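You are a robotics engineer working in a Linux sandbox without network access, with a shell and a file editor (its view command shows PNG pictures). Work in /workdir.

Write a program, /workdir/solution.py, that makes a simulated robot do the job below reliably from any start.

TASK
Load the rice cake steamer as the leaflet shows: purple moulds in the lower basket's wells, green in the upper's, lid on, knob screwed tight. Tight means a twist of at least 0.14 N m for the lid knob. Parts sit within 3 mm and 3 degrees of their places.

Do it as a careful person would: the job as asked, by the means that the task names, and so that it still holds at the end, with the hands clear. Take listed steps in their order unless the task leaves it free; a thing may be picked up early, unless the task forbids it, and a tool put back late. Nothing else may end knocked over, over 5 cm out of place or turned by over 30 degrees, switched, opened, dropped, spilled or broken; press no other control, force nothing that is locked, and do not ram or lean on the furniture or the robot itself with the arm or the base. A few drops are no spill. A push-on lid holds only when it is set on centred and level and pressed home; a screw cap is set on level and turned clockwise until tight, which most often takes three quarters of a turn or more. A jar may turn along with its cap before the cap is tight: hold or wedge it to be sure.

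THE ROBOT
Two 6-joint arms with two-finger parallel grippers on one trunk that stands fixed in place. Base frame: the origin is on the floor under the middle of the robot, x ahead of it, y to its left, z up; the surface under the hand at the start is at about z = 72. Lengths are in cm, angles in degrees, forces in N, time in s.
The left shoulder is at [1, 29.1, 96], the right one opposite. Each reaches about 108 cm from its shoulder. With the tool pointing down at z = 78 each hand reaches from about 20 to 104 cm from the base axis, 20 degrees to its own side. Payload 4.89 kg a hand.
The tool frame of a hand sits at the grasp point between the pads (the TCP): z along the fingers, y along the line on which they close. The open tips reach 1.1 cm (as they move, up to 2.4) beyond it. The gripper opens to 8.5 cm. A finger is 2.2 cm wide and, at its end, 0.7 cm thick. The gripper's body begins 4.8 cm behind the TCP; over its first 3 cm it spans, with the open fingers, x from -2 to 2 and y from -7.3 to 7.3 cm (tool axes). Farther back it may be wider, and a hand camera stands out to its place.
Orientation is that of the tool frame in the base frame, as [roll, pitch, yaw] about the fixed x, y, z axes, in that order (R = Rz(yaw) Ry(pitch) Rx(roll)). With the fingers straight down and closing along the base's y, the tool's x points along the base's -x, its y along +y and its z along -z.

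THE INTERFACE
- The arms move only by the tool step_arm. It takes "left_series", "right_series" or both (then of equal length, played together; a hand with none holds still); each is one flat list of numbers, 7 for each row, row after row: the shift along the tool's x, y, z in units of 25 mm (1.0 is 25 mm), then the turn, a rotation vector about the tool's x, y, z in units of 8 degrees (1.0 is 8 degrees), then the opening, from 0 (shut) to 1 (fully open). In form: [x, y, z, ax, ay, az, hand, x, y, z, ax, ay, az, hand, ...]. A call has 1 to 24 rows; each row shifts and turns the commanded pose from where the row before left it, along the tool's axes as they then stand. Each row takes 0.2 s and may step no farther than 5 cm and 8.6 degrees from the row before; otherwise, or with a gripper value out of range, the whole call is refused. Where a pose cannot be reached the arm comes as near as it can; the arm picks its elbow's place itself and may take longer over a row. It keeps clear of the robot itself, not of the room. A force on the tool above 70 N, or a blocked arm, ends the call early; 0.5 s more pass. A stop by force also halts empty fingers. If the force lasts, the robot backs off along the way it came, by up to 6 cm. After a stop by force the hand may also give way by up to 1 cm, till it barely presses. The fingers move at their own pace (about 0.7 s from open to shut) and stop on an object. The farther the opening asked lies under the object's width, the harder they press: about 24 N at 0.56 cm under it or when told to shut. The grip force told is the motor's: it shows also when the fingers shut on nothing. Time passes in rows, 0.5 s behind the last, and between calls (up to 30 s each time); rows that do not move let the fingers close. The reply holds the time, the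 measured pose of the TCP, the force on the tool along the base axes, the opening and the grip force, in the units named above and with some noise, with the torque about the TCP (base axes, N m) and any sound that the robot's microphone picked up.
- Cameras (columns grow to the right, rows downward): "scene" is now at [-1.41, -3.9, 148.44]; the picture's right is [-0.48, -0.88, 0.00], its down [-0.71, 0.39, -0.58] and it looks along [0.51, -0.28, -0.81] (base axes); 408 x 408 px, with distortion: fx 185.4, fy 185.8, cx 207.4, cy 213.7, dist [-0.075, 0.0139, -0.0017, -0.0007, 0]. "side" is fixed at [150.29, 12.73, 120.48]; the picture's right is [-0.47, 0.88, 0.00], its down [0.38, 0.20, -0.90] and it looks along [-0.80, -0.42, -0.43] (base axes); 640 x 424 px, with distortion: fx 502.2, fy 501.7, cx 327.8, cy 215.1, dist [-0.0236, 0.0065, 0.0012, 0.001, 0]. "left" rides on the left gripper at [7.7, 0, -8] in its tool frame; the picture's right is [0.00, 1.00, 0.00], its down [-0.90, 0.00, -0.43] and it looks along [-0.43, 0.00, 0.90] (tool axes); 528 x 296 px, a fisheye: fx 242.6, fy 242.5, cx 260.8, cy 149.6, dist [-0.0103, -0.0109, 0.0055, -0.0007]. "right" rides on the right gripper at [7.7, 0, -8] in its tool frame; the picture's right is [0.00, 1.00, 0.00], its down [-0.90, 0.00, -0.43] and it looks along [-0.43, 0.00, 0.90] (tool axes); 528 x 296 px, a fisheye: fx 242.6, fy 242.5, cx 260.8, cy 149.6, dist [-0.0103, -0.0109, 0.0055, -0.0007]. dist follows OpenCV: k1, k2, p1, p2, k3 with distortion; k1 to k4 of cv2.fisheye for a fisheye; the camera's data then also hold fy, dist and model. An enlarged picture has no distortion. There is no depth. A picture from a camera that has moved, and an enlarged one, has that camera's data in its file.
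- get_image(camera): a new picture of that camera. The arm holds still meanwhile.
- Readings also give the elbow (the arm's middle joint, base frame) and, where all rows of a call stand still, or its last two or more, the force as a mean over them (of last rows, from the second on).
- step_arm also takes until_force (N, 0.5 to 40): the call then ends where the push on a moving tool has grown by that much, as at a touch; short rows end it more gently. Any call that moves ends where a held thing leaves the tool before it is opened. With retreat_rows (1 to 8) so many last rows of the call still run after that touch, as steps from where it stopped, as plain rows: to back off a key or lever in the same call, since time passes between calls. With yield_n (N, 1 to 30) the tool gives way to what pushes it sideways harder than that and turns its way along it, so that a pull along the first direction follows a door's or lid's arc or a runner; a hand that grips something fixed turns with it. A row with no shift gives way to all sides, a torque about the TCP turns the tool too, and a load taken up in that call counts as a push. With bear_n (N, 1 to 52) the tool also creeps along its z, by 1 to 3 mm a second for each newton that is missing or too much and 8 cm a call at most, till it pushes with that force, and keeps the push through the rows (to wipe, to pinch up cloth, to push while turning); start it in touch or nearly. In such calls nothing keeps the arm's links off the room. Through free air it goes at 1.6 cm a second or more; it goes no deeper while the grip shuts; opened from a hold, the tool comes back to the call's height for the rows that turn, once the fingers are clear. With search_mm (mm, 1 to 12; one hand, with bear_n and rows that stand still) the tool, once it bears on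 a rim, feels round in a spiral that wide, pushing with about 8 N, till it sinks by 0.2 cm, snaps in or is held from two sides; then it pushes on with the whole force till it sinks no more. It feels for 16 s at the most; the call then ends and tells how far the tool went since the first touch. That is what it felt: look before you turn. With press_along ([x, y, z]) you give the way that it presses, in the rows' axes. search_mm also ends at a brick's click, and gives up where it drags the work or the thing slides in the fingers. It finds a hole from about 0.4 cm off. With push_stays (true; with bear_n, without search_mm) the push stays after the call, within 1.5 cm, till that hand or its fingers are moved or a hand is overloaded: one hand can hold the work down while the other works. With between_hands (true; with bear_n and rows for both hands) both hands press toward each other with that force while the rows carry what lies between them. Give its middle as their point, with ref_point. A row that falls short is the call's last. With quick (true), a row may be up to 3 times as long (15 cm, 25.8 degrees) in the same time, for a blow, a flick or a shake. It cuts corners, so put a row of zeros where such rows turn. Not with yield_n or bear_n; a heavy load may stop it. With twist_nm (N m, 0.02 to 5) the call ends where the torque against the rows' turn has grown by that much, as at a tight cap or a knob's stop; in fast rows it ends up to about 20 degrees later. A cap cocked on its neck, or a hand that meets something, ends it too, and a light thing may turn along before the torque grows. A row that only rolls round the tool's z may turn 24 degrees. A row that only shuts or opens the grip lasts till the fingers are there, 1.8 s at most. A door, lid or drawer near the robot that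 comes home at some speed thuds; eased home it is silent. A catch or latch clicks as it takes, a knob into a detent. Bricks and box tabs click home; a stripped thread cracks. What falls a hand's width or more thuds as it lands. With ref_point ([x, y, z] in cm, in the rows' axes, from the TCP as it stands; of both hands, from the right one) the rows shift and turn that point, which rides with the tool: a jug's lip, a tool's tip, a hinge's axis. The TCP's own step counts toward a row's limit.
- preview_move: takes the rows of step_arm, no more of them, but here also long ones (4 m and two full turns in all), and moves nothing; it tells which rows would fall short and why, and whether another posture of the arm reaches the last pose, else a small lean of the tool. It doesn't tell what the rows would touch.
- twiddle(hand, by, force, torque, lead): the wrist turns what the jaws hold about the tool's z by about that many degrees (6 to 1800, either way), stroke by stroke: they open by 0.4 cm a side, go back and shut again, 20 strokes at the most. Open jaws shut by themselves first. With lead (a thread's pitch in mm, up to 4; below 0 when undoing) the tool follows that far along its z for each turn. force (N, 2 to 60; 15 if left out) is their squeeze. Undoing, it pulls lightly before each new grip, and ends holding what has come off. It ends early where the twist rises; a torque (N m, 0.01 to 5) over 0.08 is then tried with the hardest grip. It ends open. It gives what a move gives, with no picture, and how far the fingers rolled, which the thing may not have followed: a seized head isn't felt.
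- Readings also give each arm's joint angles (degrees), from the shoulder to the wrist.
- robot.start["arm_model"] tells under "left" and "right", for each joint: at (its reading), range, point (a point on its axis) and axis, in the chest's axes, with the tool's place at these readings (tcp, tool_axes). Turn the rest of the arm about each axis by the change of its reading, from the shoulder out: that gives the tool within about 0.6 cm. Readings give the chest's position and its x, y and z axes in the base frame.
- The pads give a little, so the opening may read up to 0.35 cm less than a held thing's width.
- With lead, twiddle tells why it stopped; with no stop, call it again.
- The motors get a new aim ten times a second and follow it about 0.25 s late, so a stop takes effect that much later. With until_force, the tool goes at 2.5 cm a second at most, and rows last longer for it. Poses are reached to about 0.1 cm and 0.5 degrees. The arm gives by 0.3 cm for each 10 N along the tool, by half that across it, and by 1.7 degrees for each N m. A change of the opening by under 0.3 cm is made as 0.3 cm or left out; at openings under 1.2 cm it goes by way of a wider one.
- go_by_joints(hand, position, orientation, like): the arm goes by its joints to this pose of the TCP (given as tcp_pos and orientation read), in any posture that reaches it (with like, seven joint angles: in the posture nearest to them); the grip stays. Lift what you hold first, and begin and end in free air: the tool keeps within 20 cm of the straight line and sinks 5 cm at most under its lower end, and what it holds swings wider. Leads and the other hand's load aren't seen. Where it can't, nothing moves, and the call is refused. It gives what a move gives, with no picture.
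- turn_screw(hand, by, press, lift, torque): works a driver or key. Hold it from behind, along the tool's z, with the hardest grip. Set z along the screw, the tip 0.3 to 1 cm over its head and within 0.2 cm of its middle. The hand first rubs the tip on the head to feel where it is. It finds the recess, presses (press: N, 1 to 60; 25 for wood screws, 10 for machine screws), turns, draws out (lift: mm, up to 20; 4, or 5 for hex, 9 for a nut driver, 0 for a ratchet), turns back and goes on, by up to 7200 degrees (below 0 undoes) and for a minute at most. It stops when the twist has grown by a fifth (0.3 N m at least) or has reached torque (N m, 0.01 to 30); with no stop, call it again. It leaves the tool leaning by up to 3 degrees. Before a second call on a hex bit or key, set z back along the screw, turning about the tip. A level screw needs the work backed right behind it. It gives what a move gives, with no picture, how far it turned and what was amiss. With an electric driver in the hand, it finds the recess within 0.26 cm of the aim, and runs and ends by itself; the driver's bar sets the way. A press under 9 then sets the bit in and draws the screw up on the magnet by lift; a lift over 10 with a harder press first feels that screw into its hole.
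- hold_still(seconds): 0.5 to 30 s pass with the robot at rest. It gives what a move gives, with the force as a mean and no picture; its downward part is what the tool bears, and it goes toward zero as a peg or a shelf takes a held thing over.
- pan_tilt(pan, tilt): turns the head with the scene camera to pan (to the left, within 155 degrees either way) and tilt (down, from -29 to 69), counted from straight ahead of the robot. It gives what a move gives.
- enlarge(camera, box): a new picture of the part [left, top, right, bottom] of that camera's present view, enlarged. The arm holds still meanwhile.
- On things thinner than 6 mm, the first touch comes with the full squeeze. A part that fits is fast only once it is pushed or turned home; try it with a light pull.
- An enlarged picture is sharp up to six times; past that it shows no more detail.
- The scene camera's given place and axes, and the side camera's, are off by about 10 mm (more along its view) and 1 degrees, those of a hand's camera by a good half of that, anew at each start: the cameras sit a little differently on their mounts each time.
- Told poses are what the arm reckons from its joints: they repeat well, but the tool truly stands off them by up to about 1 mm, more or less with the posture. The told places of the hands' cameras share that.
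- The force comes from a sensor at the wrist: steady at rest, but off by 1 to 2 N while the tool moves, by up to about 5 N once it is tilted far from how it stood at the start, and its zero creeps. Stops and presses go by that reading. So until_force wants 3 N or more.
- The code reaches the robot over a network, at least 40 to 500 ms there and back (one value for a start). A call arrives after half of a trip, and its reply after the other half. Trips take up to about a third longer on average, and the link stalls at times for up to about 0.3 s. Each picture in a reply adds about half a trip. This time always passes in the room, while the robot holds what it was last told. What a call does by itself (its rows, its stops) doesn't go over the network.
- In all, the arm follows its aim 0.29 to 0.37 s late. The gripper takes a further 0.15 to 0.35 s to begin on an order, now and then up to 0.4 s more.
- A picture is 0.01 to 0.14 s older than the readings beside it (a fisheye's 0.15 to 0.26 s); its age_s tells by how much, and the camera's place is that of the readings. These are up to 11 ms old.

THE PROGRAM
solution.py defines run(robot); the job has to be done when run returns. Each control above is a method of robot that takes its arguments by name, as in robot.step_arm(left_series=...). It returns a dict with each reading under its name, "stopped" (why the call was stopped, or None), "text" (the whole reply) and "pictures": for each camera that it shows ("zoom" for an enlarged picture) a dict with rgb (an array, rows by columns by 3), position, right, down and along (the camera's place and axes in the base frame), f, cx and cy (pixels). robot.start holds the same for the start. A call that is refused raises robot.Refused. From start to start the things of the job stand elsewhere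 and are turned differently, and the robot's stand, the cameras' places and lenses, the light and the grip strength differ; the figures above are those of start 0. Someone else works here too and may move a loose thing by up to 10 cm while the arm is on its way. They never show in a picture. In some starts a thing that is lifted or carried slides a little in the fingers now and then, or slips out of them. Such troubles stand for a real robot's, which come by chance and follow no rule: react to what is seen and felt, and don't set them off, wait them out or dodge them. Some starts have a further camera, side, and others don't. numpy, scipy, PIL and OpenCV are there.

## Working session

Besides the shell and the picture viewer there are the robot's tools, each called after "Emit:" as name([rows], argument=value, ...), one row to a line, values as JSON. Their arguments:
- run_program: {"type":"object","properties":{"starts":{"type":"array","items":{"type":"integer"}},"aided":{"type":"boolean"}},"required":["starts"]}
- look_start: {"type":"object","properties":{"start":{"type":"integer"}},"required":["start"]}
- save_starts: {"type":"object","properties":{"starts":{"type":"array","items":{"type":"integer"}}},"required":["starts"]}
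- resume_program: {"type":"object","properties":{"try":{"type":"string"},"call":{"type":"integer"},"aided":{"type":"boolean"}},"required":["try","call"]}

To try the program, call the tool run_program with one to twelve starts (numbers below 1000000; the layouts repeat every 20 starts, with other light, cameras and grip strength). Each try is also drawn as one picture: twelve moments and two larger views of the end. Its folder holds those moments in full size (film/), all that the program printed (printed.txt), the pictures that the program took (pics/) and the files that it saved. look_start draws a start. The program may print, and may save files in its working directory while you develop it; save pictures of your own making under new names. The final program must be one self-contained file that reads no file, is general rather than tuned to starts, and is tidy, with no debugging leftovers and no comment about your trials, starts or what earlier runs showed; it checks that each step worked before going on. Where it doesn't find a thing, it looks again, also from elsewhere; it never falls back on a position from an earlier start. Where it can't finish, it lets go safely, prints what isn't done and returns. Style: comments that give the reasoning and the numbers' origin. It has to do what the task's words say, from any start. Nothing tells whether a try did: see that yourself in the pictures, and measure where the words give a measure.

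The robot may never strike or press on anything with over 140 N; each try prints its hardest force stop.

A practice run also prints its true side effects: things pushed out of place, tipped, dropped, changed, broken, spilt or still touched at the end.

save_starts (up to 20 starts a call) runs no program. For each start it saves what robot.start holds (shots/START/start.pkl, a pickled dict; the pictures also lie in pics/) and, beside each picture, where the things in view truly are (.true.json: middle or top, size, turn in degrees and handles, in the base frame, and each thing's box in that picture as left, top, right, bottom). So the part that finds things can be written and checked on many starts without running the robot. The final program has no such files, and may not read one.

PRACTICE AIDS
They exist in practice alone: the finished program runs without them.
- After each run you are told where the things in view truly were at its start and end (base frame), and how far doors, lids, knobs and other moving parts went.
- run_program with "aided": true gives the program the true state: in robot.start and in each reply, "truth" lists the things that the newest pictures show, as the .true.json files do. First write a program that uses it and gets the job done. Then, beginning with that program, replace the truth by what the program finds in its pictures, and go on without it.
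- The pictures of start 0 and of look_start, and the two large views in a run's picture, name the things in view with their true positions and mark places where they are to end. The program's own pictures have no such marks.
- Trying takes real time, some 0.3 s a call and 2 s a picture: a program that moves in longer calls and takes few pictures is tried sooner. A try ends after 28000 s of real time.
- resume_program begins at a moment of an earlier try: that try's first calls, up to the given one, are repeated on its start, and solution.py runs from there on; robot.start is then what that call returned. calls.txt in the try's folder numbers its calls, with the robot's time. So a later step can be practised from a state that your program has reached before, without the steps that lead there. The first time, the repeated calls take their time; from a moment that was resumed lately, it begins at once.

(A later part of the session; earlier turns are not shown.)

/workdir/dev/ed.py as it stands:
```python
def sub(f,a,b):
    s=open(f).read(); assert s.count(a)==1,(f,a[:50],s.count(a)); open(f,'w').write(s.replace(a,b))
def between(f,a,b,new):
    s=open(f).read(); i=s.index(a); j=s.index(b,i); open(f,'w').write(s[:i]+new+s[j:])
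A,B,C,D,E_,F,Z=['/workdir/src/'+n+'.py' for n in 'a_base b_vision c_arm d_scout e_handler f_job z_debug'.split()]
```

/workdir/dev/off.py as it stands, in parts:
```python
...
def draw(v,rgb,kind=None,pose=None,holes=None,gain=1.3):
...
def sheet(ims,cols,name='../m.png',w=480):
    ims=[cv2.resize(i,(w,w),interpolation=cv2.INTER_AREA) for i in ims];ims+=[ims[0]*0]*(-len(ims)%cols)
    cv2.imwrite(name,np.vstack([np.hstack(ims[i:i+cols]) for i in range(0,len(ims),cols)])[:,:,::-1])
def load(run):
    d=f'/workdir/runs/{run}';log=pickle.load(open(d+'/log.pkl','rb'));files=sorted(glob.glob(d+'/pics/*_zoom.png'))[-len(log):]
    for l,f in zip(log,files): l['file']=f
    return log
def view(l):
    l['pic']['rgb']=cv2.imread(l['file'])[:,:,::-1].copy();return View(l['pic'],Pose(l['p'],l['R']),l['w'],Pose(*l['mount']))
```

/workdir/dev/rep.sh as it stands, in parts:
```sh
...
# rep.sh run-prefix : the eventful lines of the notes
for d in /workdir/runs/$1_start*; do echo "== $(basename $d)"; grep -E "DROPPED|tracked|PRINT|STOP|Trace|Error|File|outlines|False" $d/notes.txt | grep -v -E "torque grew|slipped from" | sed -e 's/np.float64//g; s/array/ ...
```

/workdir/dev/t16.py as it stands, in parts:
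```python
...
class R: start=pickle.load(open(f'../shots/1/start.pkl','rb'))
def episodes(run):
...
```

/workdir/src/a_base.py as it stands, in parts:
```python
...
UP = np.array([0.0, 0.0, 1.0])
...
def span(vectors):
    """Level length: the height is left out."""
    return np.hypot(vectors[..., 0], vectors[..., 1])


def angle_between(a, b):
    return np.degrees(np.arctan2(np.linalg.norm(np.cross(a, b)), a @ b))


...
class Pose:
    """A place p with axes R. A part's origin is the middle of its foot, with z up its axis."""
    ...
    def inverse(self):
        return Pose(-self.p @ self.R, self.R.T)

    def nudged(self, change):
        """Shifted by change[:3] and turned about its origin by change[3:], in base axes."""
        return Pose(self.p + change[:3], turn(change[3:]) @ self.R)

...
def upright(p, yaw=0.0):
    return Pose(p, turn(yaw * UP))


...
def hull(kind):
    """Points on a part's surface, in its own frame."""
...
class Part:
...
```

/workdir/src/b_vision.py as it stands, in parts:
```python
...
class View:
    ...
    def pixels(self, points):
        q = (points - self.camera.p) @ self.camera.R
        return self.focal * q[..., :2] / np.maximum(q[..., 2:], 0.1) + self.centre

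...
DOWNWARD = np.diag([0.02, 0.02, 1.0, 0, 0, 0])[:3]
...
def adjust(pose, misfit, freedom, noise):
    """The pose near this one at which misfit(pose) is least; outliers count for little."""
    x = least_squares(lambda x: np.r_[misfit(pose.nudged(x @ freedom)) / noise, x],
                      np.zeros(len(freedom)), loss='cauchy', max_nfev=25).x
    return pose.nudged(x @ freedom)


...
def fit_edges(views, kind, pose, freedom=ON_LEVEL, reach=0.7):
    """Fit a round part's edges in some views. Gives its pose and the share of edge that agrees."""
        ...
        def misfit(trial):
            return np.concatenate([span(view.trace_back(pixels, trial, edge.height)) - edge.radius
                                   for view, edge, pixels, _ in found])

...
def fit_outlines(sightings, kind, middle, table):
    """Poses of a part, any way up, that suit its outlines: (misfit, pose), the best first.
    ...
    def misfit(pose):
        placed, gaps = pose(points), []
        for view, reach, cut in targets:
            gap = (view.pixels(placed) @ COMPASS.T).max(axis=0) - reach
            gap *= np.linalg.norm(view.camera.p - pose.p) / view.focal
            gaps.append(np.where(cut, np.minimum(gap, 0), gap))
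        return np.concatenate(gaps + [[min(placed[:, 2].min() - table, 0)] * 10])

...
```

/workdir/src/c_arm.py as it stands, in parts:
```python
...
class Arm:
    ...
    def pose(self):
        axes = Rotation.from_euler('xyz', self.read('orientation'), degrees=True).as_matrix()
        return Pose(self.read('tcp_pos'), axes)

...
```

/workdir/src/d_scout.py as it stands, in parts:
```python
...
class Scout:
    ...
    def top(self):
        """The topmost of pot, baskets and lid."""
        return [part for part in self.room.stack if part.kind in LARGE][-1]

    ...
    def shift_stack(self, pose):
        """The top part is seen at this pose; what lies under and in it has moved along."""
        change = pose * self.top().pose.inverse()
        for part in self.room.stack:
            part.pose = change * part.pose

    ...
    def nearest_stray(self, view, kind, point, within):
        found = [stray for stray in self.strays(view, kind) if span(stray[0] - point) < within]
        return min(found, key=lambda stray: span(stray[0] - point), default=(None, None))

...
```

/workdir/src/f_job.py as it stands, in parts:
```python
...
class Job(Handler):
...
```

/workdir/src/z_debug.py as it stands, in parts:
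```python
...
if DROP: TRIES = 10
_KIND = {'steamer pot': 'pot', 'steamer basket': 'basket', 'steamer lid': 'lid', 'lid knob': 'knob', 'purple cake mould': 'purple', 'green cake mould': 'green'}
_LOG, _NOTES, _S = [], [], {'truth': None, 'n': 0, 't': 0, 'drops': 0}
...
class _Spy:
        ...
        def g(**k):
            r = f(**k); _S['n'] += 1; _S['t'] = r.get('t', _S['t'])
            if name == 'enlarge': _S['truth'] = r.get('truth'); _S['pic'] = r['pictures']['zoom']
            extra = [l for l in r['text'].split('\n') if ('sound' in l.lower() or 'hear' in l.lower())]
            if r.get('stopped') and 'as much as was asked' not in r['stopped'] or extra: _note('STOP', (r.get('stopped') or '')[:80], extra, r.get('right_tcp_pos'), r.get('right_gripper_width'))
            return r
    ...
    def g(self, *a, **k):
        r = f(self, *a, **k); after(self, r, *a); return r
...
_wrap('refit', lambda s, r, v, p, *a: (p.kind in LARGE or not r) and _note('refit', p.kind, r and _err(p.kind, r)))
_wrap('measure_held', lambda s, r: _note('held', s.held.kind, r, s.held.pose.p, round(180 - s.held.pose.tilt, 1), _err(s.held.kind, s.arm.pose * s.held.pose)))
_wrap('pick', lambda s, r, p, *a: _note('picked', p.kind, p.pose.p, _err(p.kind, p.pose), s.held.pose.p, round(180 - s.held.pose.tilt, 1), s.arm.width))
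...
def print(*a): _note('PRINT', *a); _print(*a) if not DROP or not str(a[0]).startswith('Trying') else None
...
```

```bash
cd /workdir/runs && f() { sed -e 's/np.float64//g; s/array//g; s/  */ /g; s/stopped in row [0-9]* (right hand)://' | cut -c1-150; }; sed -n 1,40p 024_start120/notes.txt | f; echo; for s in 122 124 123; do echo == $s; grep -A14 -m1 DROPPED 024_start$s/notes.txt | grep -v refine | f; done
```

```text
[19 t46] survey [ 0.94 -0.01 0.23] [0.02 0.26 0.04] 72.08 bbgggggklppppp [ 73.6 -44.69 72.08]
[21 t58] refit pot err [ 0.11 -0.05 0.08] tilt 0.0/0 yaw -0.4
[23 t63] refit pot err [ 0.06 -0.05 0.08] tilt 0.0/0 yaw -0.1
[25 t66] refit basket err [ 0.04 -0.13 0.08] tilt 0.0/0 yaw -0.2
[30 t76] picked basket [ 96.04 -35.33 72.08] err [ 0.04 -0.13 0.08] tilt 0.0/0 yaw -0.2 [0.01 8.3 4.32] 0.1 0.41
[32 t79] held basket True [-0.02 8.22 4.4 ] 0.3 err [ 0. -0.18 0.1 ] tilt 0.1/0 yaw -0.6
[35 t87] lowered -0.06 [ 0.07 -0.04 -0.06] [0.2 0.9 0.4]
[39 t92] refit basket err [ 0.1 -0.11 0.08] tilt 0.0/0 yaw -0.1
[46 t106] picked purple [ 92.4 -18.43 72.08] err [ 0.1 -0.13 0.08] tilt 0.0/0 [0.03 0. 4.01] 0.2 3.75
[48 t110] refit basket err [ 0.09 -0.1 0.08] tilt 0.0/0 yaw -0.1
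[49 t110] held purple True [0.16 0.01 4.03] 0.2 err [0.01 0.03 0.07] tilt 0.4/0
[52 t118] lowered 0.01 [ 0.06 -0.01 0.01] [-1. 0.6 1.2]
[61 t135] picked purple [ 84.61 -13.78 72.08] err [ 0.01 -0.08 0.08] tilt 0.0/0 [-0. 0. 3.94] 0.1 3.75
[63 t138] refit basket err [ 0.13 -0.06 0.08] tilt 0.0/0 yaw -0.1
[64 t138] held purple True [0.41 0.03 3.64] 0.1 err [-0.39 0.04 0.37] tilt 0.2/0
[67 t146] lowered 1.03 [-0.04 0.06 1.03] [-1.1 0.6 0.6]
[70 t150] refit basket err [ 0.1 -0.08 0.08] tilt 0.0/0 yaw -0.1
[71 t150] held purple True [ 0.44 -0.02 3.69] 0.1 err [-0.37 0. 0.39] tilt 0.2/0
[74 t157] lowered 0.98 [ 0.07 -0.03 0.98] [-0.2 0.9 1.3]
[77 t160] refit basket err [ 0.12 -0.09 0.08] tilt 0.0/0 yaw -0.0
[78 t160] held purple True [ 0.41 -0.02 3.66] 0.1 err [-0.36 0.01 0.42] tilt 0.2/0
[81 t168] lowered 1.01 [0.06 0.01 1.01] [-0.6 0. 1.7]
[84 t171] refit basket err [ 0.13 -0.12 0.08] tilt 0.0/0 yaw -0.1
[85 t171] held purple True [ 0.41 -0.03 3.71] 0.1 err [-0.36 -0.01 0.38] tilt 0.1/0
[88 t179] lowered 0.96 [-0.01 -0.07 0.96] [0. 0.6 1.1]
[89 t181] PRINT Trying again: the purple mould does not sit.
[94 t192] lowered 0.26 [ 0. -0.03 0.26] [-0.8 0.1 1. ]
[105 t214] refine purple [ 89.94 -34.95 72.08] 0 -> [ 89.85 -35. 72.02] 0.5 0.81
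[105 t214] tracked purple [ 89.37 -34.98 73.74] -> [(([ 89.84, -34.99, 73.48]), 'err [ 0.04 -0.09 0.08] tilt 0.0/0')] 12
[112 t227] picked purple [ 89.86 -34.99 72.08] err [ 0.06 -0.09 0.08] tilt 0.0/0 [0.05 0. 3.99] 0.0 3.81
[114 t232] refit basket err [ 0.11 -0.09 0.08] tilt 0.0/0 yaw -0.1
[115 t232] held purple True [ 0.44 -0.04 3.67] 0.0 err [-0.39 -0.03 0.35] tilt 0.1/0
[118 t240] lowered 1.03 [ 0.02 -0.01 1.03] [-1. 0. 0.]
[121 t243] refit basket err [ 0.1 -0.1 0.08] tilt 0.0/0 yaw -0.1
[122 t243] held purple True [ 0.45 -0.01 3.7 ] 0.0 err [-0.42 -0.02 0.34] tilt 0.1/0
[125 t251] lowered 0.99 [-0. 0.01 0.99] [-1.1 -0.3 0.3]
[128 t254] refit basket err [ 0.09 -0.1 0.08] tilt 0.0/0 yaw -0.1
[129 t254] held purple True [ 0.45 -0.03 3.7 ] 0.0 err [-0.44 -0.04 0.36] tilt 0.1/0
[132 t262] lowered 0.99 [ 0.02 -0.03 0.99] [-0.5 -0.1 0.8]
[135 t265] refit basket err [ 0.12 -0.1 0.08] tilt 0.0/0 yaw -0.1

== 122
[259 t463] DROPPED lid 5 6 0 [ 72.14 -32.7 88.09]
[261 t466] PRINT Trying again: the lid slipped from the fingers.
[265 t471] refit basket err [ 0.07 -0.02 0.07] tilt 0.0/0 yaw -0.2
[273 t482] outlines [((0.69), 65), ((0.69), 65), ((0.69), 65), ((0.69), 65), ((0.69), 65), ((0.69), 65)]
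[273 t482] tracked lid [ 72.09 -32.73 95.08] -> [(([ 77.92, -21.54, 80.2 ]), 'err [ 0.12 0.06 -0.1 ] tilt 65.5/65')] 2
[273 t482] PRINT Trying again: there is no free way for the arm.
[275 t488] PRINT Trying again: there is no free way for the arm.
[277 t492] PRINT Trying again: there is no free way for the arm.
[279 t496] PRINT Trying again: there is no free way for the arm.
[281 t501] PRINT Trying again: there is no free way for the arm.
[283 t505] PRINT Trying again: there is no free way for the arm.
== 124
[240 t426] DROPPED lid 4 7 0 [ 74.5 -28.16 88.03]
[242 t429] PRINT Trying again: the lid slipped from the fingers.
[259 t458] tracked lid [ 74.51 -28.16 95.06] -> [] 1
[281 t494] outlines [((1.33), 74), ((1.33), 74), ((1.33), 74), ((1.33), 74), ((1.33), 74), ((1.39), 106)]
[281 t494] tracked lid [ 79.73 -23.22 75.88] -> [(([ 77.21, -22.54, 80.4 ]), 'err [ 0.21 0.16 -0.1 ] tilt 73.7/75')] 2
[288 t511] picked lid [ 76.32 -24.19 79.86] err [ 0.21 0.16 -0.1 ] tilt 73.7/75 [-2.52 0. 4.97] 27.9 0.52
[288 t511] PRINT Trying again: there is no free way for the arm.
[289 t513] PRINT Trying again: there is no free way for the arm.
[290 t515] PRINT Trying again: there is no free way for the arm.
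[291 t517] PRINT Trying again: there is no free way for the arm.
[292 t519] PRINT Trying again: there is no free way for the arm.
[293 t521] PRINT Trying again: there is no free way for the arm.
[294 t523] PRINT Trying again: there is no free way for the arm.
[295 t524] PRINT Trying again: there is no free way for the arm.
== 123
[271 t494] DROPPED lid 6 6 0 [ 72.05 -32.54 88.11]
[273 t497] PRINT Trying again: the lid slipped from the fingers.
[277 t503] refit basket None
[277 t503] tracked lid [ 72.06 -32.56 95.05] -> [(([ 72.99, -31.29, 88.53]), 'err [-0.71 -1.59 1.03] tilt 0.0/0')] 2
[280 t510] PRINT Trying again: the lid was not felt where it was seen.
[284 t516] refit basket None
[284 t516] tracked lid [ 72.99 -31.29 88.53] -> [(([ 73.59, -29.43, 87.62]), 'err [-0.01 0.07 0.12] tilt 0.0/0')] 2
[290 t528] picked lid [ 73.59 -29.43 85.67] err [-0.01 0.07 0.12] tilt 0.0/0 [-0.06 0. 5.31] 0.1 0.55
[292 t530] DROPPED lid 2 2 0 [ 72.04 -32.51 88.17]
[294 t534] PRINT Trying again: the lid slipped from the fingers.
[298 t538] refit basket None
[298 t538] tracked lid [ 72.04 -32.48 95.09] -> [(([ 73.4 , -30.79, 89.35]), 'err [ 0.2 -0.49 1.85] tilt 0.0/0')] 2
[301 t546] PRINT Trying again: the lid was not felt where it was seen.
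[305 t551] refit basket None
[305 t551] tracked lid [ 73.4 -30.79 89.35] -> [(([ 73.43, -30.57, 89.15]), 'err [ 0.23 -0.27 1.65] tilt 0.0/0')] 2
```

```bash
cd /workdir/dev && cat > t21.py <<'EOF'
from off import *
ims=[]
for run,ns in (('024_start120',(49,64,115)),('023_start100',(49,62))):
  for l in load(run):
    if l['tag'].endswith('measure_held') and l['held'][0]=='purple' and min(abs(l['n']-n) for n in ns)<=2:
        v=view(l);g=v.tool*Pose(*l['held'][1:]);t=min([t for t in l['truth'] if 'purple' in t['name']],key=lambda t:span(t['centre']-g.p));tp=Pose(np.array(t['centre'])-1.4*UP)
        x,y,z=v.tool.R.T;lever=np.cross(y,-2.8*UP)*np.radians(1)
        fr=np.array([np.r_[0.3*x,0,0,0],np.r_[0.05*y,0,0,0],np.r_[0.3*z,0,0,0],2.0*np.r_[lever,y]])
        p,s=fit_edges([v],'purple',g,fr,.6);q,s2=fit_edges([v],'purple',g,DOWNWARD,.6)
        print(run,l['n'],'guess',g.p-tp.p,'free',p.p-tp.p,round(s,2),'slid',q.p-tp.p,round(s2,2),l['mount'][0])
        if len(ims)<8: ims+=[draw(v,l['pic']['rgb'],'purple',p),draw(v,l['pic']['rgb'],'purple',q)]
sheet(ims,4,w=400)
EOF
python3 t21.py; grep -h survey ../runs/023*/notes.txt ../runs/024*/notes.txt | cut -c1-90; grep -E "PRINT|None" ../runs/024_start120/notes.txt | cut -c1-100 | head -20
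```

```text
024_start120 49 guess [ 0.02 -0.1   0.09] free [-0.    0.05  0.09] 0.91 slid [0.01 0.02 0.07] 0.87 [ 0.94 -0.01  0.23]
024_start120 64 guess [ 0.01 -0.06  0.07] free [-0.04 -0.03  0.09] 0.74 slid [-0.4   0.04  0.37] 0.65 [ 0.94 -0.01  0.23]
024_start120 115 guess [ 0.01 -0.07  0.03] free [-0.51 -0.01  0.46] 0.65 slid [-0.39 -0.04  0.35] 0.64 [ 0.94 -0.01  0.23]
023_start100 49 guess [-0.07 -0.04  0.1 ] free [-0.05  0.09  0.07] 0.94 slid [-0.05  0.06  0.05] 0.94 [ 0.55  0.62 -1.  ]
023_start100 64 guess [-0.01 -0.03  0.04] free [-0.07 -0.04  0.02] 0.71 slid [-0.1  -0.05 -0.  ] 0.76 [ 0.55  0.62 -1.  ]
[19 t43] survey [ 0.55  0.62 -1.  ] [ 0.17 -0.04  0.  ] 72.04 bbgggggklppppp [ 73.94 -44.7
[19 t46] survey [-0.78 -0.27 -0.41] [ 0.42  0.21 -0.23] 72.05 bbgggggklppppp [ 72.66 -44.4
[19 t48] survey [-0.48 -0.04  0.29] [0.02 0.09 0.02] 72.05 bbgggggklppppp [ 73.68 -44.63  
[19 t45] survey [-0.14  0.56  0.7 ] [-0.23  0.47  0.05] 72.02 bbgggggklppppp [ 79.1  -45.3
[19 t40] survey [ 0.84 -0.14 -1.29] [ 0.22 -0.4   0.02] 72.0 bbgggggklppppp [ 73.13 -44.33
[19 t46] survey [ 0.46 -0.28 -0.73] [0.05 0.15 0.21] 72.0 bbgggggklppppp [ 73.9  -45.23  7
[19 t45] survey [ 0.72  0.34 -0.93] [-0.1   0.37 -0.19] 72.01 bbgggggklppppp [ 73.06 -44.9
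[19 t47] survey [-0.4  -0.43  0.23] [0.51 0.   0.18] 72.03 bbgggggklppppp [ 72.86 -44.34  
[21 t49] survey [ 0.23  0.55 -0.32] [-0.22  0.01  0.2 ] 72.12 bbgggggklppppp [ 72.89 -44.2
[19 t42] survey [0.44 0.21 0.04] [-0.37  0.21 -0.1 ] 72.03 bbgggggklppppp [ 73.43 -39.71  
[19 t41] survey [ 0.31 -0.22 -0.79] [-0.28 -0.5   0.3 ] 72.04 bbgggggklppppp [ 72.45 -44.3
[33 t72] survey [-0.62  0.26 -0.41] [-0.05 -0.73 -0.  ] 72.06 bbgggggklppppp [ 72.74 -44.4
[19 t46] survey [ 0.94 -0.01  0.23] [0.02 0.26 0.04] 72.08 bbgggggklppppp [ 73.6  -44.69  
[19 t46] survey [-0.82 -0.2   0.41] [-0.13  0.16  0.17] 72.09 bbgggggklppppp [ 73.03 -44.5
[19 t41] survey [-0.42  0.07  0.25] [-0.23 -0.64  0.01] 72.07 bbgggggklppppp [ 72.97 -44.4
[19 t41] survey [-0.24  0.14  1.3 ] [-0.45  0.43  0.  ] 72.02 bbggggklppppp [ 79.23 -44.93
[19 t39] survey [-0.34 -0.27  0.89] [0.04 0.1  0.12] 71.98 bbgggggklppppp [ 73.04 -44.75  
[19 t40] survey [ 0.28  0.43 -0.21] [ 0.    0.23 -0.22] 72.09 bbgggggklppppp [ 73.36 -39.5
[89 t181] PRINT Trying again: the purple mould does not sit.
[140 t275] PRINT Trying again: the purple mould does not sit.
[190 t366] PRINT Trying again: the purple mould does not sit.
[241 t459] PRINT Trying again: the purple mould does not sit.
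[292 t553] PRINT Trying again: the purple mould does not sit.
[343 t646] PRINT Trying again: the purple mould does not sit.
[393 t738] PRINT Trying again: the purple mould does not sit.
[425 t802] refit basket None
[427 t804] refit basket None
[429 t809] refit basket None
[432 t819] refit basket None
[434 t824] refit basket None
[436 t829] refit basket None
[436 t829] PRINT Trying again: the pot was not found again.
[460 t875] refit basket None
[462 t878] refit basket None
[464 t882] refit basket None
[466 t887] refit basket None
[469 t896] refit basket None
[471 t901] refit basket None
```

View /workdir/m.png

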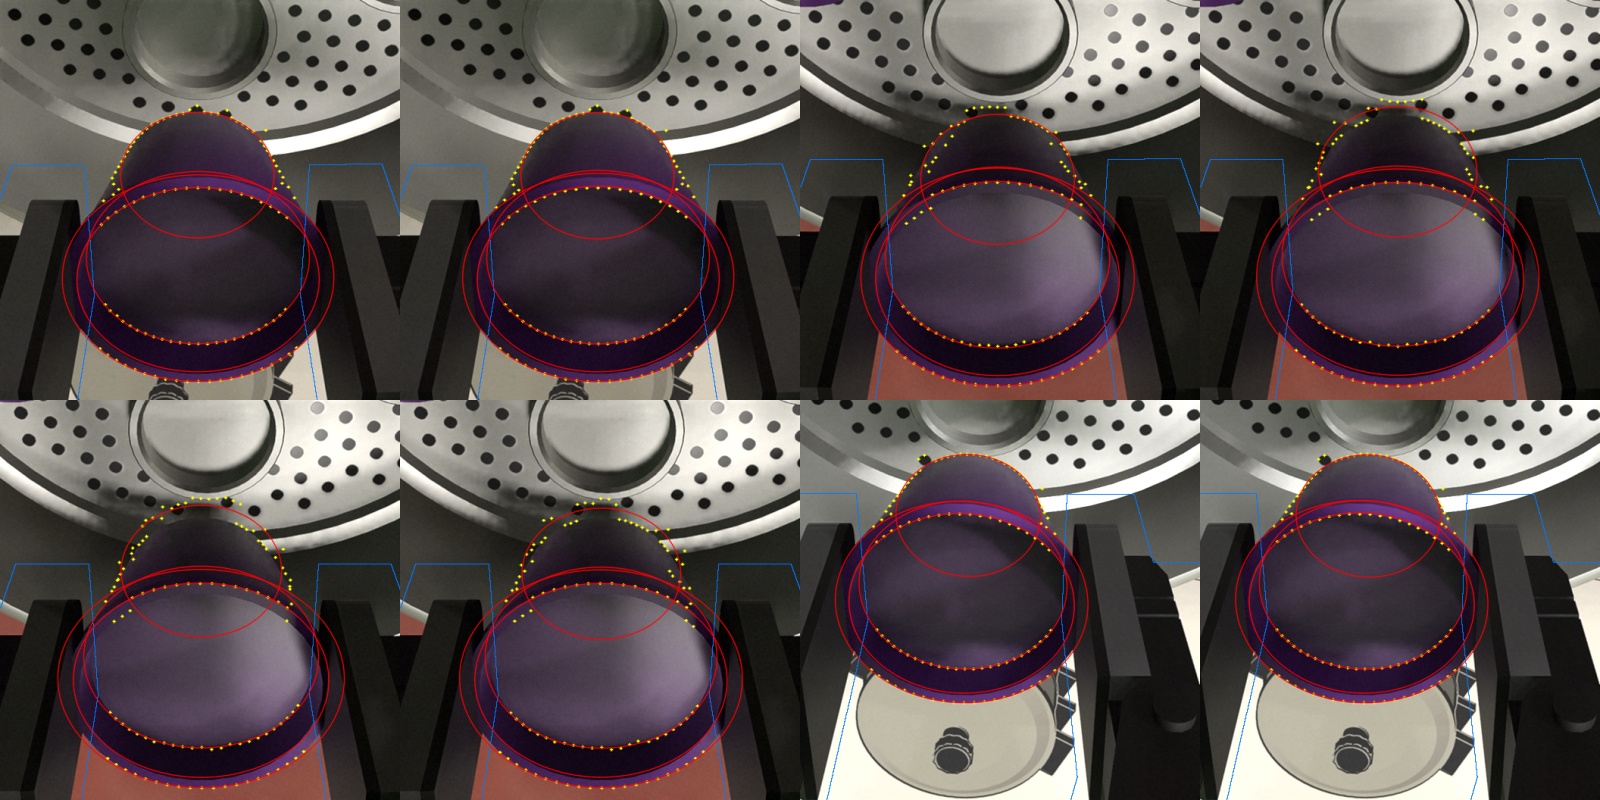

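```bash
cd /workdir/runs && f() { sed -e 's/np.float64//g; s/array//g; s/  */ /g; s/stopped in row [0-9]* (right hand)://' | cut -c1-140; }; awk -F'[][ ]' '$2>=393 && $2<=427' 024_start120/notes.txt | f; echo == 121;  grep -A400 -m1 DROPPED 024_start121/notes.txt | grep -E "DROPPED|tracked|PRINT|picked|STOP" | head -36 | f; echo == 129; grep -A400 -m1 DROPPED 024_start129/notes.txt | grep -E "DROPPED|tracked|PRINT|picked|STOP|lowered" | head -24 | f
cd ../dev; cat > pv.py <<'EOF'
# pv.py run:n,n,n run:n ... -> m.png
from off import *
ims=[]
for a in sys.argv[1:]:
    run,ns=a.split(':');L=load(run)
    for n in map(int,ns.split(',')):
        l=min(L,key=lambda l:abs(l['n']-n));v=view(l);im=draw(v,l['pic']['rgb']);cv2.putText(im,f"{run[-3:]} {l['n']}",(5,40),0,1.3,(255,255,0),3);ims.append(im)
sheet(ims,4,w=340)
EOF
python3 pv.py 024_start120:425,427,429,434
```

```text
[393 t738] PRINT Trying again: the purple mould does not sit.
[398 t750] lowered 0.21 [0.02 0.02 0.21] [-0.4 0.3 -0.1]
[409 t772] refine purple [ 90.02 -33.4 72.08] 0 -> [ 89.86 -33.4 72.01] 0.4 0.78
[409 t772] tracked purple [ 89.39 -33.43 73.69] -> [(([ 89.86, -33.4 , 73.48]), 'err [ 0.06 -0.1 0.08] tilt 0.0/0')] 12
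[416 t785] picked purple [ 89.89 -33.44 72.08] err [ 0.09 -0.14 0.08] tilt 0.0/0 [-0. 0. 3.93] 0.1 3.81
[418 t790] refit basket err [ 0.1 -0.1 0.03] tilt 0.0/0 yaw -0.1
[419 t790] held purple True [ 0.34 -0.02 3.68] 0.1 err [-0.44 -0.06 0.31] tilt 0.2/0
[422 t798] lowered 0.98 [-0.01 0.02 0.98] [-0.1 0.7 0.3]
[425 t802] refit basket None
[427 t804] refit basket None
== 121
[332 t698] DROPPED lid 1 7 0 [ 77.89 -21.1 88.23]
[334 t702] PRINT Trying again: the lid slipped from the fingers.
[347 t731] tracked lid [ 77.91 -21.11 95.13] -> [(([ 79.92, -17.67, 74.04]), 'err [0.02 0.03 0.14] tilt 0.0/0')] 2
[356 t749] picked lid [ 79.92 -17.68 72.09] err [0.02 0.02 0.14] tilt 0.0/0 [0. 0. 5.29] 0.2 0.56
[360 t756] DROPPED lid 4 7 0 [ 74.33 -28.25 88.23]
[362 t759] PRINT Trying again: the lid slipped from the fingers.
[377 t790] tracked lid [ 74.35 -28.23 95.19] -> [(([ 77.53, -23.04, 80.5 ]), 'err [ 0.03 0.06 -0. ] tilt 74.7/75')] 2
[383 t805] picked lid [ 76.59 -24.67 79.98] err [ 0.03 0.06 -0. ] tilt 74.7/75 [-2.72 0. 4.82] 32.0 0.56
[400 t844] tracked lid [ 83.45 -17.14 74.06] -> [(([ 83.46, -17.13, 74.04]), 'err [-0.04 0.07 0.14] tilt 0.0/0')] 2
[409 t862] picked lid [ 83.43 -17.16 72.09] err [-0.07 0.04 0.14] tilt 0.0/0 [0.05 0. 5.32] 0.1 0.53
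[428 t897] picked knob [ 37.3 -15.19 72.09] err [-0. 0.01 0.04] tilt 0.0/0 [0.01 0. 3.64] 0.1 3.28
[430 t905] STOP ['heard: thud'] [61.01, -27.33, 91.41] 5.24
[431 t907] DROPPED knob 23 35 0 [ 61.01 -27.32 87.76]
[433 t911] PRINT Trying again: the knob slipped from the fingers.
[445 t933] tracked knob [ 61.01 -27.26 94.17] -> [(([ 59.57, -26.38, 73.44]), 'err [-0.03 0.12 0.04] tilt 0.0/0')] 1
[454 t954] picked knob [ 59.55 -26.39 72.09] err [-0.05 0.11 0.04] tilt 0.0/0 [ 0.51 -0. 3.59] 12.1 3.25
[456 t959] STOP ['heard: thud'] [67.29, -30.41, 94.22] 5.32
[457 t961] DROPPED knob 13 22 0 [ 67.36 -30.16 90.61]
[459 t965] PRINT Trying again: the knob slipped from the fingers.
[469 t985] tracked knob [ 67.36 -30.15 96.93] -> [(([ 62.7 , -26.13, 73.44]), 'err [ 0. 0.07 -0.16] tilt 0.0/90')] 1
[473 t994] PRINT Trying again: the knob is not where it was.
[483 t1014] tracked knob [ 62.7 -26.13 73.44] -> [(([ 62.67, -26.37, 73.39]), 'err [-0.03 -0.17 -0.21] tilt 28.2/90')] 1
[489 t1030] picked knob [ 62.63 -27. 72.2 ] err [-0.03 -0.17 -0.21] tilt 28.2/90 [-0.06 -0.38 3.5 ] 11.4 2.72
[507 t1065] tracked knob [ 57.98 -23.18 73.37] -> [(([ 57.86, -23.32, 73.27]), 'err [-0.24 -0.02 -0.33] tilt 16.6/90')] 1
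[513 t1080] picked knob [ 57.49 -23.44 71.97] err [-0.24 -0.02 -0.33] tilt 16.6/90 [-0.05 0.01 3.72] 1.2 3.56
[531 t1122] tracked knob [ 58.07 -23.05 73.49] -> [(([ 59.47, -23.18, 73.25]), 'err [-0.13 0.02 -0.25] tilt 8.4/72')] 1
[537 t1138] picked knob [ 59.27 -23.2 71.91] err [-0.13 0.02 -0.25] tilt 8.4/72 [-0.01 0.01 3.68] 2.2 3.36
[556 t1177] tracked knob [ 59.46 -23.13 73.38] -> [(([ 59.31, -23.3 , 73.14]), 'err [-0.49 0.1 -0.36] tilt 15.3/72')] 1
[562 t1190] picked knob [ 58.98 -23.43 71.84] err [-0.49 0.1 -0.36] tilt 15.3/72 [ 0.11 -0.01 3.6 ] 3.2 3.61
[568 t1203] PRINT Trying again: the knob could not be stood up.
[583 t1232] tracked knob [ 59.51 -23.17 73.18] -> [(([ 60.61, -22.25, 73.05]), 'err [ 0.01 0.05 -0.45] tilt 10.2/70')] 1
[589 t1248] picked knob [ 60.54 -22.02 71.72] err [ 0.01 0.05 -0.45] tilt 10.2/70 [ 0.09 -0.09 3.74] 4.6 3.56
[608 t1289] tracked knob [ 61.01 -21.59 73.12] -> [(([ 61.22, -21.86, 73.11]), 'err [-0.08 -0.06 -0.39] tilt 18.4/70')] 1
[614 t1302] picked knob [ 61.03 -22.24 71.83] err [-0.08 -0.06 -0.39] tilt 18.4/70 [0.01 0.03 3.71] 1.2 2.77
[631 t1340] tracked knob [ 61.05 -21.59 73.04] -> [(([ 60.46, -22.13, 73.5 ]), 'err [-0.14 0.17 -0.1 ] tilt 12.4/90')] 1
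[637 t1352] picked knob [ 60.17 -22.08 72.18] err [-0.14 0.17 -0.1 ] tilt 12.4/90 [ 0.47 -0.01 3.67] 12.2 3.33
== 129
[260 t455] DROPPED lid 4 7 0 [ 74.19 -22.96 88.18]
[262 t458] PRINT Trying again: the lid slipped from the fingers.
[276 t478] tracked lid [ 74.15 -22.98 95.14] -> [(([ 76.79, -17.28, 80.48]), 'err [ 0.19 0.12 -0.02] tilt 72.9/74')] 2
[282 t489] picked lid [ 76.1 -19.01 79.91] err [ 0.19 0.12 -0.02] tilt 72.9/74 [-2.48 0. 4.99] 27.9 0.56
[286 t499] lowered 0.06 [-0.02 0. 0.06] [-0.8 0.5 -1.9]
[298 t518] tracked lid [ 82.04 -10.74 74.1 ] -> [(([ 81.99, -10.71, 74.04]), 'err [ 0.09 -0.01 0.14] tilt 0.0/0')] 2
[307 t532] picked lid [ 81.92 -10.74 72.09] err [ 0.02 -0.04 0.14] tilt 0.0/0 [-0.01 0. 5.29] 0.2 0.56
[309 t536] STOP ['heard: thud'] [75.63, -19.36, 93.49] 2.6
[310 t537] DROPPED lid 2 6 0 [ 75.64 -19.37 88.2 ]
[312 t540] PRINT Trying again: the lid slipped from the fingers.
[324 t557] tracked lid [ 75.66 -19.37 95.16] -> [(([ 78.64, -11.93, 74.04]), 'err [ 0.04 -0.03 0.14] tilt 0.0/0')] 2
[333 t571] picked lid [ 78.58 -11.94 72.09] err [-0.02 -0.04 0.14] tilt 0.0/0 [-0.09 0. 5.26] 0.0 0.56
[339 t578] lowered 3.84 [0.04 0. 3.84] [1.2 0.9 1.2]
[340 t579] PRINT Trying again: the lid does not sit.
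[345 t591] lowered 0.4 [-0.05 0.04 0.4 ] [ 0.1 -0.2 1.3]
[357 t606] tracked lid [ 86.54 -15.21 74.43] -> [(([ 86.73, -15.18, 74.04]), 'err [0.13 0.02 0.14] tilt 0.0/0')] 2
[366 t621] picked lid [ 86.8 -15.25 72.09] err [ 0.2 -0.05 0.14] tilt 0.0/0 [0.05 0. 5.28] 0.1 0.56
[372 t631] lowered 0.02 [-0.02 0.04 0.02] [ 0.3 -0.3 -0.1]
[385 t649] picked knob [ 31.11 -34.01 72.09] err [ 0.11 -0.01 0.04] tilt 0.0/0 [ 0.43 -0. 3.58] 11.9 3.2
[388 t656] DROPPED knob 13 33 0 [ 47.69 -33.09 76.62]
[390 t659] PRINT Trying again: the knob slipped from the fingers.
[401 t678] tracked knob [ 47.72 -33.1 82.93] -> [(([ 46.01, -32.21, 72.77]), 'err [ 0.01 0.09 -0.73] tilt 5.8/70')] 1
[407 t689] picked knob [ 46.01 -32.07 71.43] err [ 0.01 0.09 -0.73] tilt 5.8/70 [-0.01 -0. 3.66] 0.3 3.4
[411 t697] lowered None [-0. -0.08 -0.58] [-0.3 0.3 -0.6]
```

View /workdir/m.png

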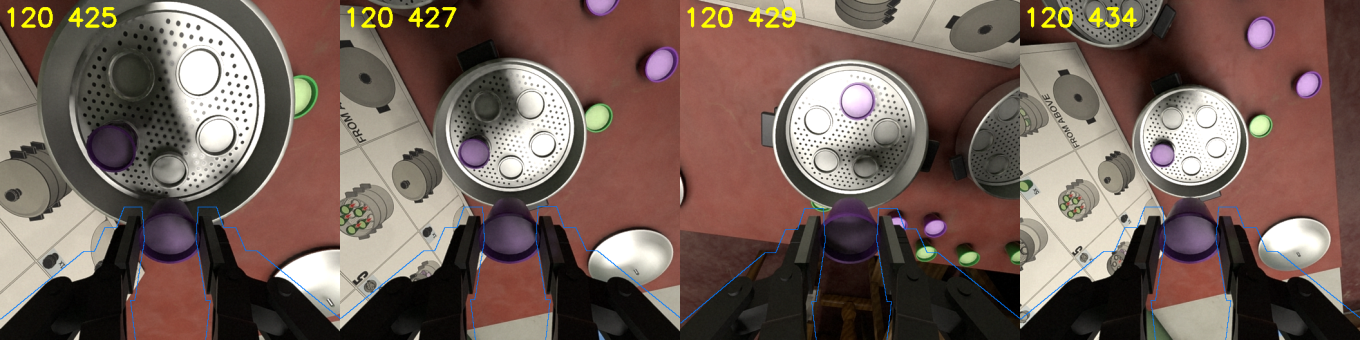

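```bash
cd /workdir/dev && python3 - <<'EOF'
from ed import *
sub(D,'''        change = pose * self.top().pose.inverse()
''','''        top = self.top().pose
        change = upright(pose.p, pose.yaw) * upright(top.p, top.yaw).inverse()
''')
sub(B,'''    x = least_squares(lambda x: np.r_[misfit(pose.nudged(x @ freedom)) / noise, x],
                      np.zeros(len(freedom)), loss='cauchy', max_nfev=25).x
''','''    # Outliers are those of the misfit alone: the pull back to the guess is split into 100 small
    # terms, each of which stays in the loss's square range.
    x = least_squares(lambda x: np.r_[misfit(pose.nudged(x @ freedom)) / noise, np.tile(x / 10, 100)],
                      np.zeros(len(freedom)), loss='cauchy', max_nfev=25).x
''')
EOF
python3 t21.py; cat > t22.py <<'EOF'
from t16 import *
ims=[]
for run in sys.argv[1:]:
  for n,kind,lost,ep in episodes(run):
    if kind!='knob' or len(ep)<3: continue
    tr=[t for t in ep[-1]['truth'] or [] if t['name']=='lid knob']
    if not tr: continue
    tr=tr[0];J=Job(R);room=J.room;l=ep[0];room.leaflet=Pose(*l['leaflet']);room.ground=l['ground'];room.table=l['table']
    for k,p,Rm,st in l['parts']: (room.stack if st else room.loose).append(Part(k,Pose(p,Rm)))
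    S=[];c=np.array(tr['centre'])
    for l in ep[1:]:
        if l['pic']['f']<600: continue
        v=view(l);m,o=J.nearest_stray(v,'knob',c,4.6)
        if o is not None: S.append((v,o));mid=m;rgb=l['pic']['rgb']
    if len(S)<2: print(run,n,'few',len(S));continue
    f=fit_outlines(S,'knob',mid,room.table);d=[f[0]]+[x for x in f if angle_between(x[1].R[:,2],f[0][1].R[:,2])>25][:2]
    print(run[-3:],n,len(S),tr['tilt'],[(round(m,2),round(p.tilt)) for m,p in d],Part('knob',f[0][1]).middle-c)
    if len(ims)<12 and n%3==0:
        v,o=S[-1];im=draw(v,rgb,gain=2);cv2.polylines(im,[o],True,(255,255,0),1);cv2.polylines(im,[cv2.convexHull(np.int32(v.pixels(f[0][1](hull('knob')))))],True,(0,255,0),1);cv2.putText(im,f"{n} {tr['tilt']}",(5,40),0,1.3,(255,255,0),3);ims.append(im)
sheet(ims,4,w=340)
EOF
python3 t22.py 024_start121 024_start129 023_start111 | sed -e 's/np.float64//g'
```

```text
024_start120 49 guess [ 0.02 -0.1   0.09] free [-0.    0.05  0.09] 0.91 slid [ 0.01 -0.    0.05] 0.87 [ 0.94 -0.01  0.23]
024_start120 64 guess [ 0.01 -0.06  0.07] free [-0.03 -0.03  0.09] 0.73 slid [-0.06 -0.03  0.08] 0.66 [ 0.94 -0.01  0.23]
024_start120 115 guess [ 0.01 -0.07  0.03] free [-0.5  -0.01  0.45] 0.64 slid [-0.02 -0.1   0.03] 0.63 [ 0.94 -0.01  0.23]
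023_start100 49 guess [-0.07 -0.04  0.1 ] free [-0.05  0.09  0.07] 0.94 slid [-0.04  0.05  0.04] 0.94 [ 0.55  0.62 -1.  ]
023_start100 64 guess [-0.01 -0.03  0.04] free [-0.09 -0.05 -0.01] 0.75 slid [-0.08 -0.05 -0.02] 0.75 [ 0.55  0.62 -1.  ]
024_start121 445 few 1
121 469 3 90 [((2.41), 67), ((2.42), 156), ((2.49), 113)] [-0.73  0.58  0.41]
121 483 2 90 [((1.68), 116), ((1.73), 61), ((1.78), 104)] [0.05 0.06 0.6 ]
121 507 3 90 [((2.36), 180), ((2.65), 69), ((2.67), 69)] [ 0.03  1.13 -0.16]
024_start121 531 few 1
121 556 2 72 [((2.21), 155), ((2.41), 90), ((2.41), 76)] [0.23 0.13 0.27]
121 583 3 70 [((2.35), 159), ((2.4), 96), ((2.4), 96)] [0.41 0.07 0.36]
121 608 2 70 [((1.02), 90), ((1.07), 120), ((1.07), 135)] [ 2.16  7.55 14.57]
024_start121 631 few 1
024_start121 653 few 1
121 680 2 70 [((2.18), 158), ((2.34), 94), ((2.36), 90)] [0.58 1.56 0.25]
121 695 3 70 [((2.74), 70), ((2.8), 156), ((2.82), 154)] [-0.02 -0.99  0.06]
024_start121 708 few 0
024_start121 723 few 1
024_start121 736 few 0
024_start121 754 few 0
024_start121 772 few 0
024_start121 789 few 0
024_start121 804 few 0
121 818 3 70 [((2.44), 164), ((2.57), 62), ((2.65), 64)] [-0.11  1.89  0.18]
121 840 3 70 [((2.55), 59), ((2.57), 69), ((2.61), 59)] [-0.65 -1.3   0.18]
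024_start121 858 few 1
024_start121 881 few 0
121 903 2 70 [((2.23), 37), ((2.45), 169), ((2.48), 93)] [1.58 0.4  1.04]
024_start121 918 few 0
024_start121 931 few 0
121 946 3 70 [((2.67), 157), ((2.7), 69), ((2.74), 69)] [0.41 1.02 0.26]
024_start121 970 few 1
121 985 3 90 [((2.6), 47), ((2.71), 100), ((2.73), 167)] [-2.93 -0.34  4.12]
024_start121 998 few 0
121 1023 2 70 [((1.96), 178), ((2.1), 75), ((2.15), 69)] [ 0.81 -0.05 -0.04]
121 1038 2 70 [((1.3), 69), ((1.67), 152), ((1.72), 78)] [ 0.03 -0.27  0.04]
024_start121 1051 few 0
121 1075 2 90 [((1.43), 108), ((1.54), 152), ((1.66), 98)] [-0.06  0.32  0.36]
121 1090 4 90 [((2.69), 104), ((2.82), 161), ((2.82), 162)] [-0.24 -0.09  0.48]
024_start121 1103 few 0
024_start121 1118 few 1
024_start121 1135 few 0
024_start121 1152 few 0
024_start121 1167 few 0
024_start121 1182 few 0
024_start121 1207 few 1
024_start121 1231 few 1
121 1255 2 70 [((2.49), 93), ((2.5), 106), ((2.57), 167)] [-3.57  0.46  5.81]
024_start121 1278 few 1
024_start121 1303 few 1
121 1318 3 70 [((2.83), 92), ((2.87), 155), ((2.87), 157)] [0.75 1.57 1.14]
024_start121 1331 few 0
024_start121 1356 few 1
024_start121 1374 few 1
024_start121 1399 few 1
129 401 3 70 [((1.45), 72), ((1.45), 72), ((1.45), 73)] [ 0.21 -0.04  0.06]
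129 421 3 70 [((1.43), 71), ((1.51), 172), ((1.89), 76)] [ 0.07 -0.09  0.05]
129 441 3 90 [((1.8), 82), ((1.86), 133), ((1.88), 90)] [-0.06  0.17  0.06]
129 462 3 72 [((1.45), 157), ((1.57), 89), ((1.57), 88)] [0.15 0.04 0.26]
111 289 3 0 [((1.75), 147), ((1.81), 0), ((2.1), 128)] [0.03 0.04 0.59]
```

View /workdir/m.png

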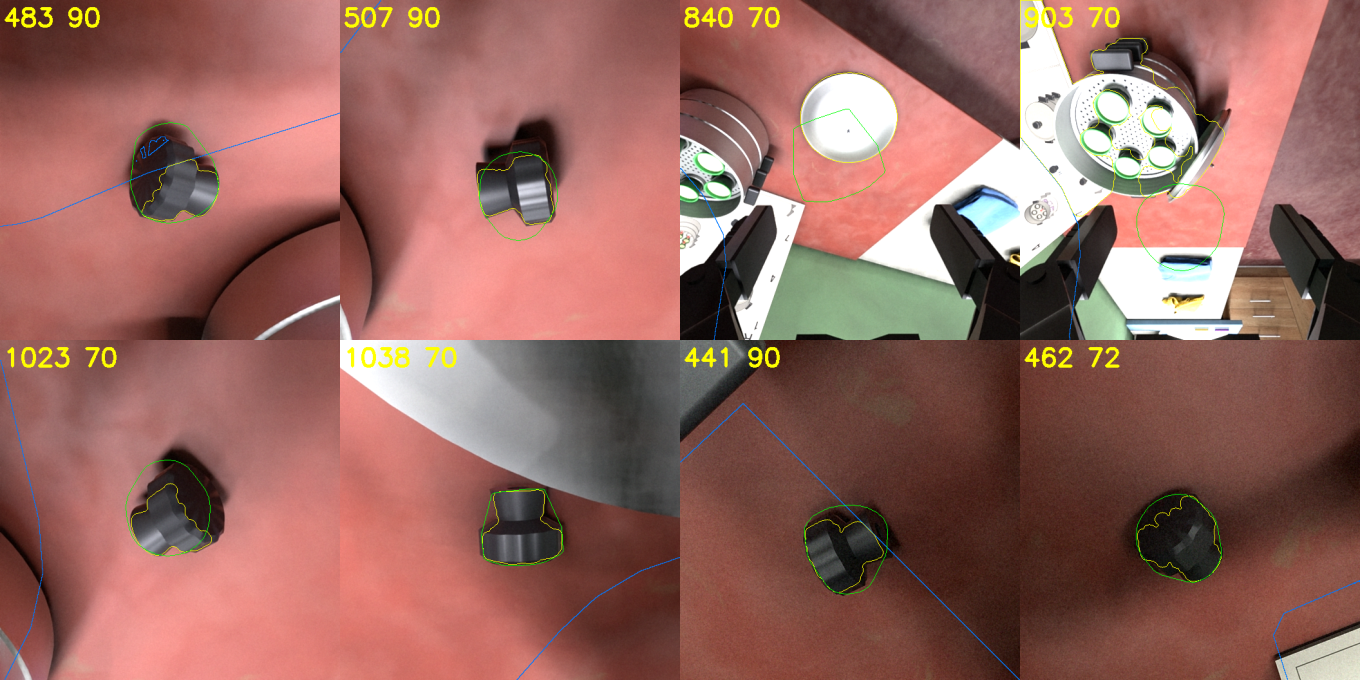

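```bash
cd /workdir/dev && python3 - <<'EOF'
import glob,pickle
for r in ('024_start121','024_start129','022_start8','024_start120'):
    L=pickle.load(open(f'../runs/{r}/log.pkl','rb'));F=sorted(glob.glob(f'../runs/{r}/pics/*_zoom.png'));print(r,len(L),len(F),[f.split('/')[-1] for f in F[:2]+F[-2:]],[l['n'] for l in L[:2]+L[-2:]])
EOF
ls ../runs/024_start121/pics | wc -l; ls ../runs/024_start121/pics | sed 's/[0-9]*_//' | sort | uniq -c;  ls ../runs/024_start121/pics | sort -n | tail -3
```

```text
024_start121 422 422 ['004_zoom.png', '006_zoom.png', '996_zoom.png', '998_zoom.png'] [3, 5, 1397, 1399]
024_start129 112 112 ['003_zoom.png', '006_zoom.png', '510_zoom.png', '513_zoom.png'] [3, 5, 459, 462]
022_start8 245 245 ['003_zoom.png', '006_zoom.png', '829_zoom.png', '831_zoom.png'] [3, 5, 766, 768]
024_start120 139 139 ['004_zoom.png', '006_zoom.png', '558_zoom.png', '562_zoom.png'] [3, 5, 504, 507]
852
      1 left.json
      1 left.png
      1 right.json
      1 right.png
      1 scene.json
      1 scene.png
      1 side.json
      1 side.png
    422 zoom.json
    422 zoom.png
1472_zoom.png
1474_zoom.json
1474_zoom.png
```

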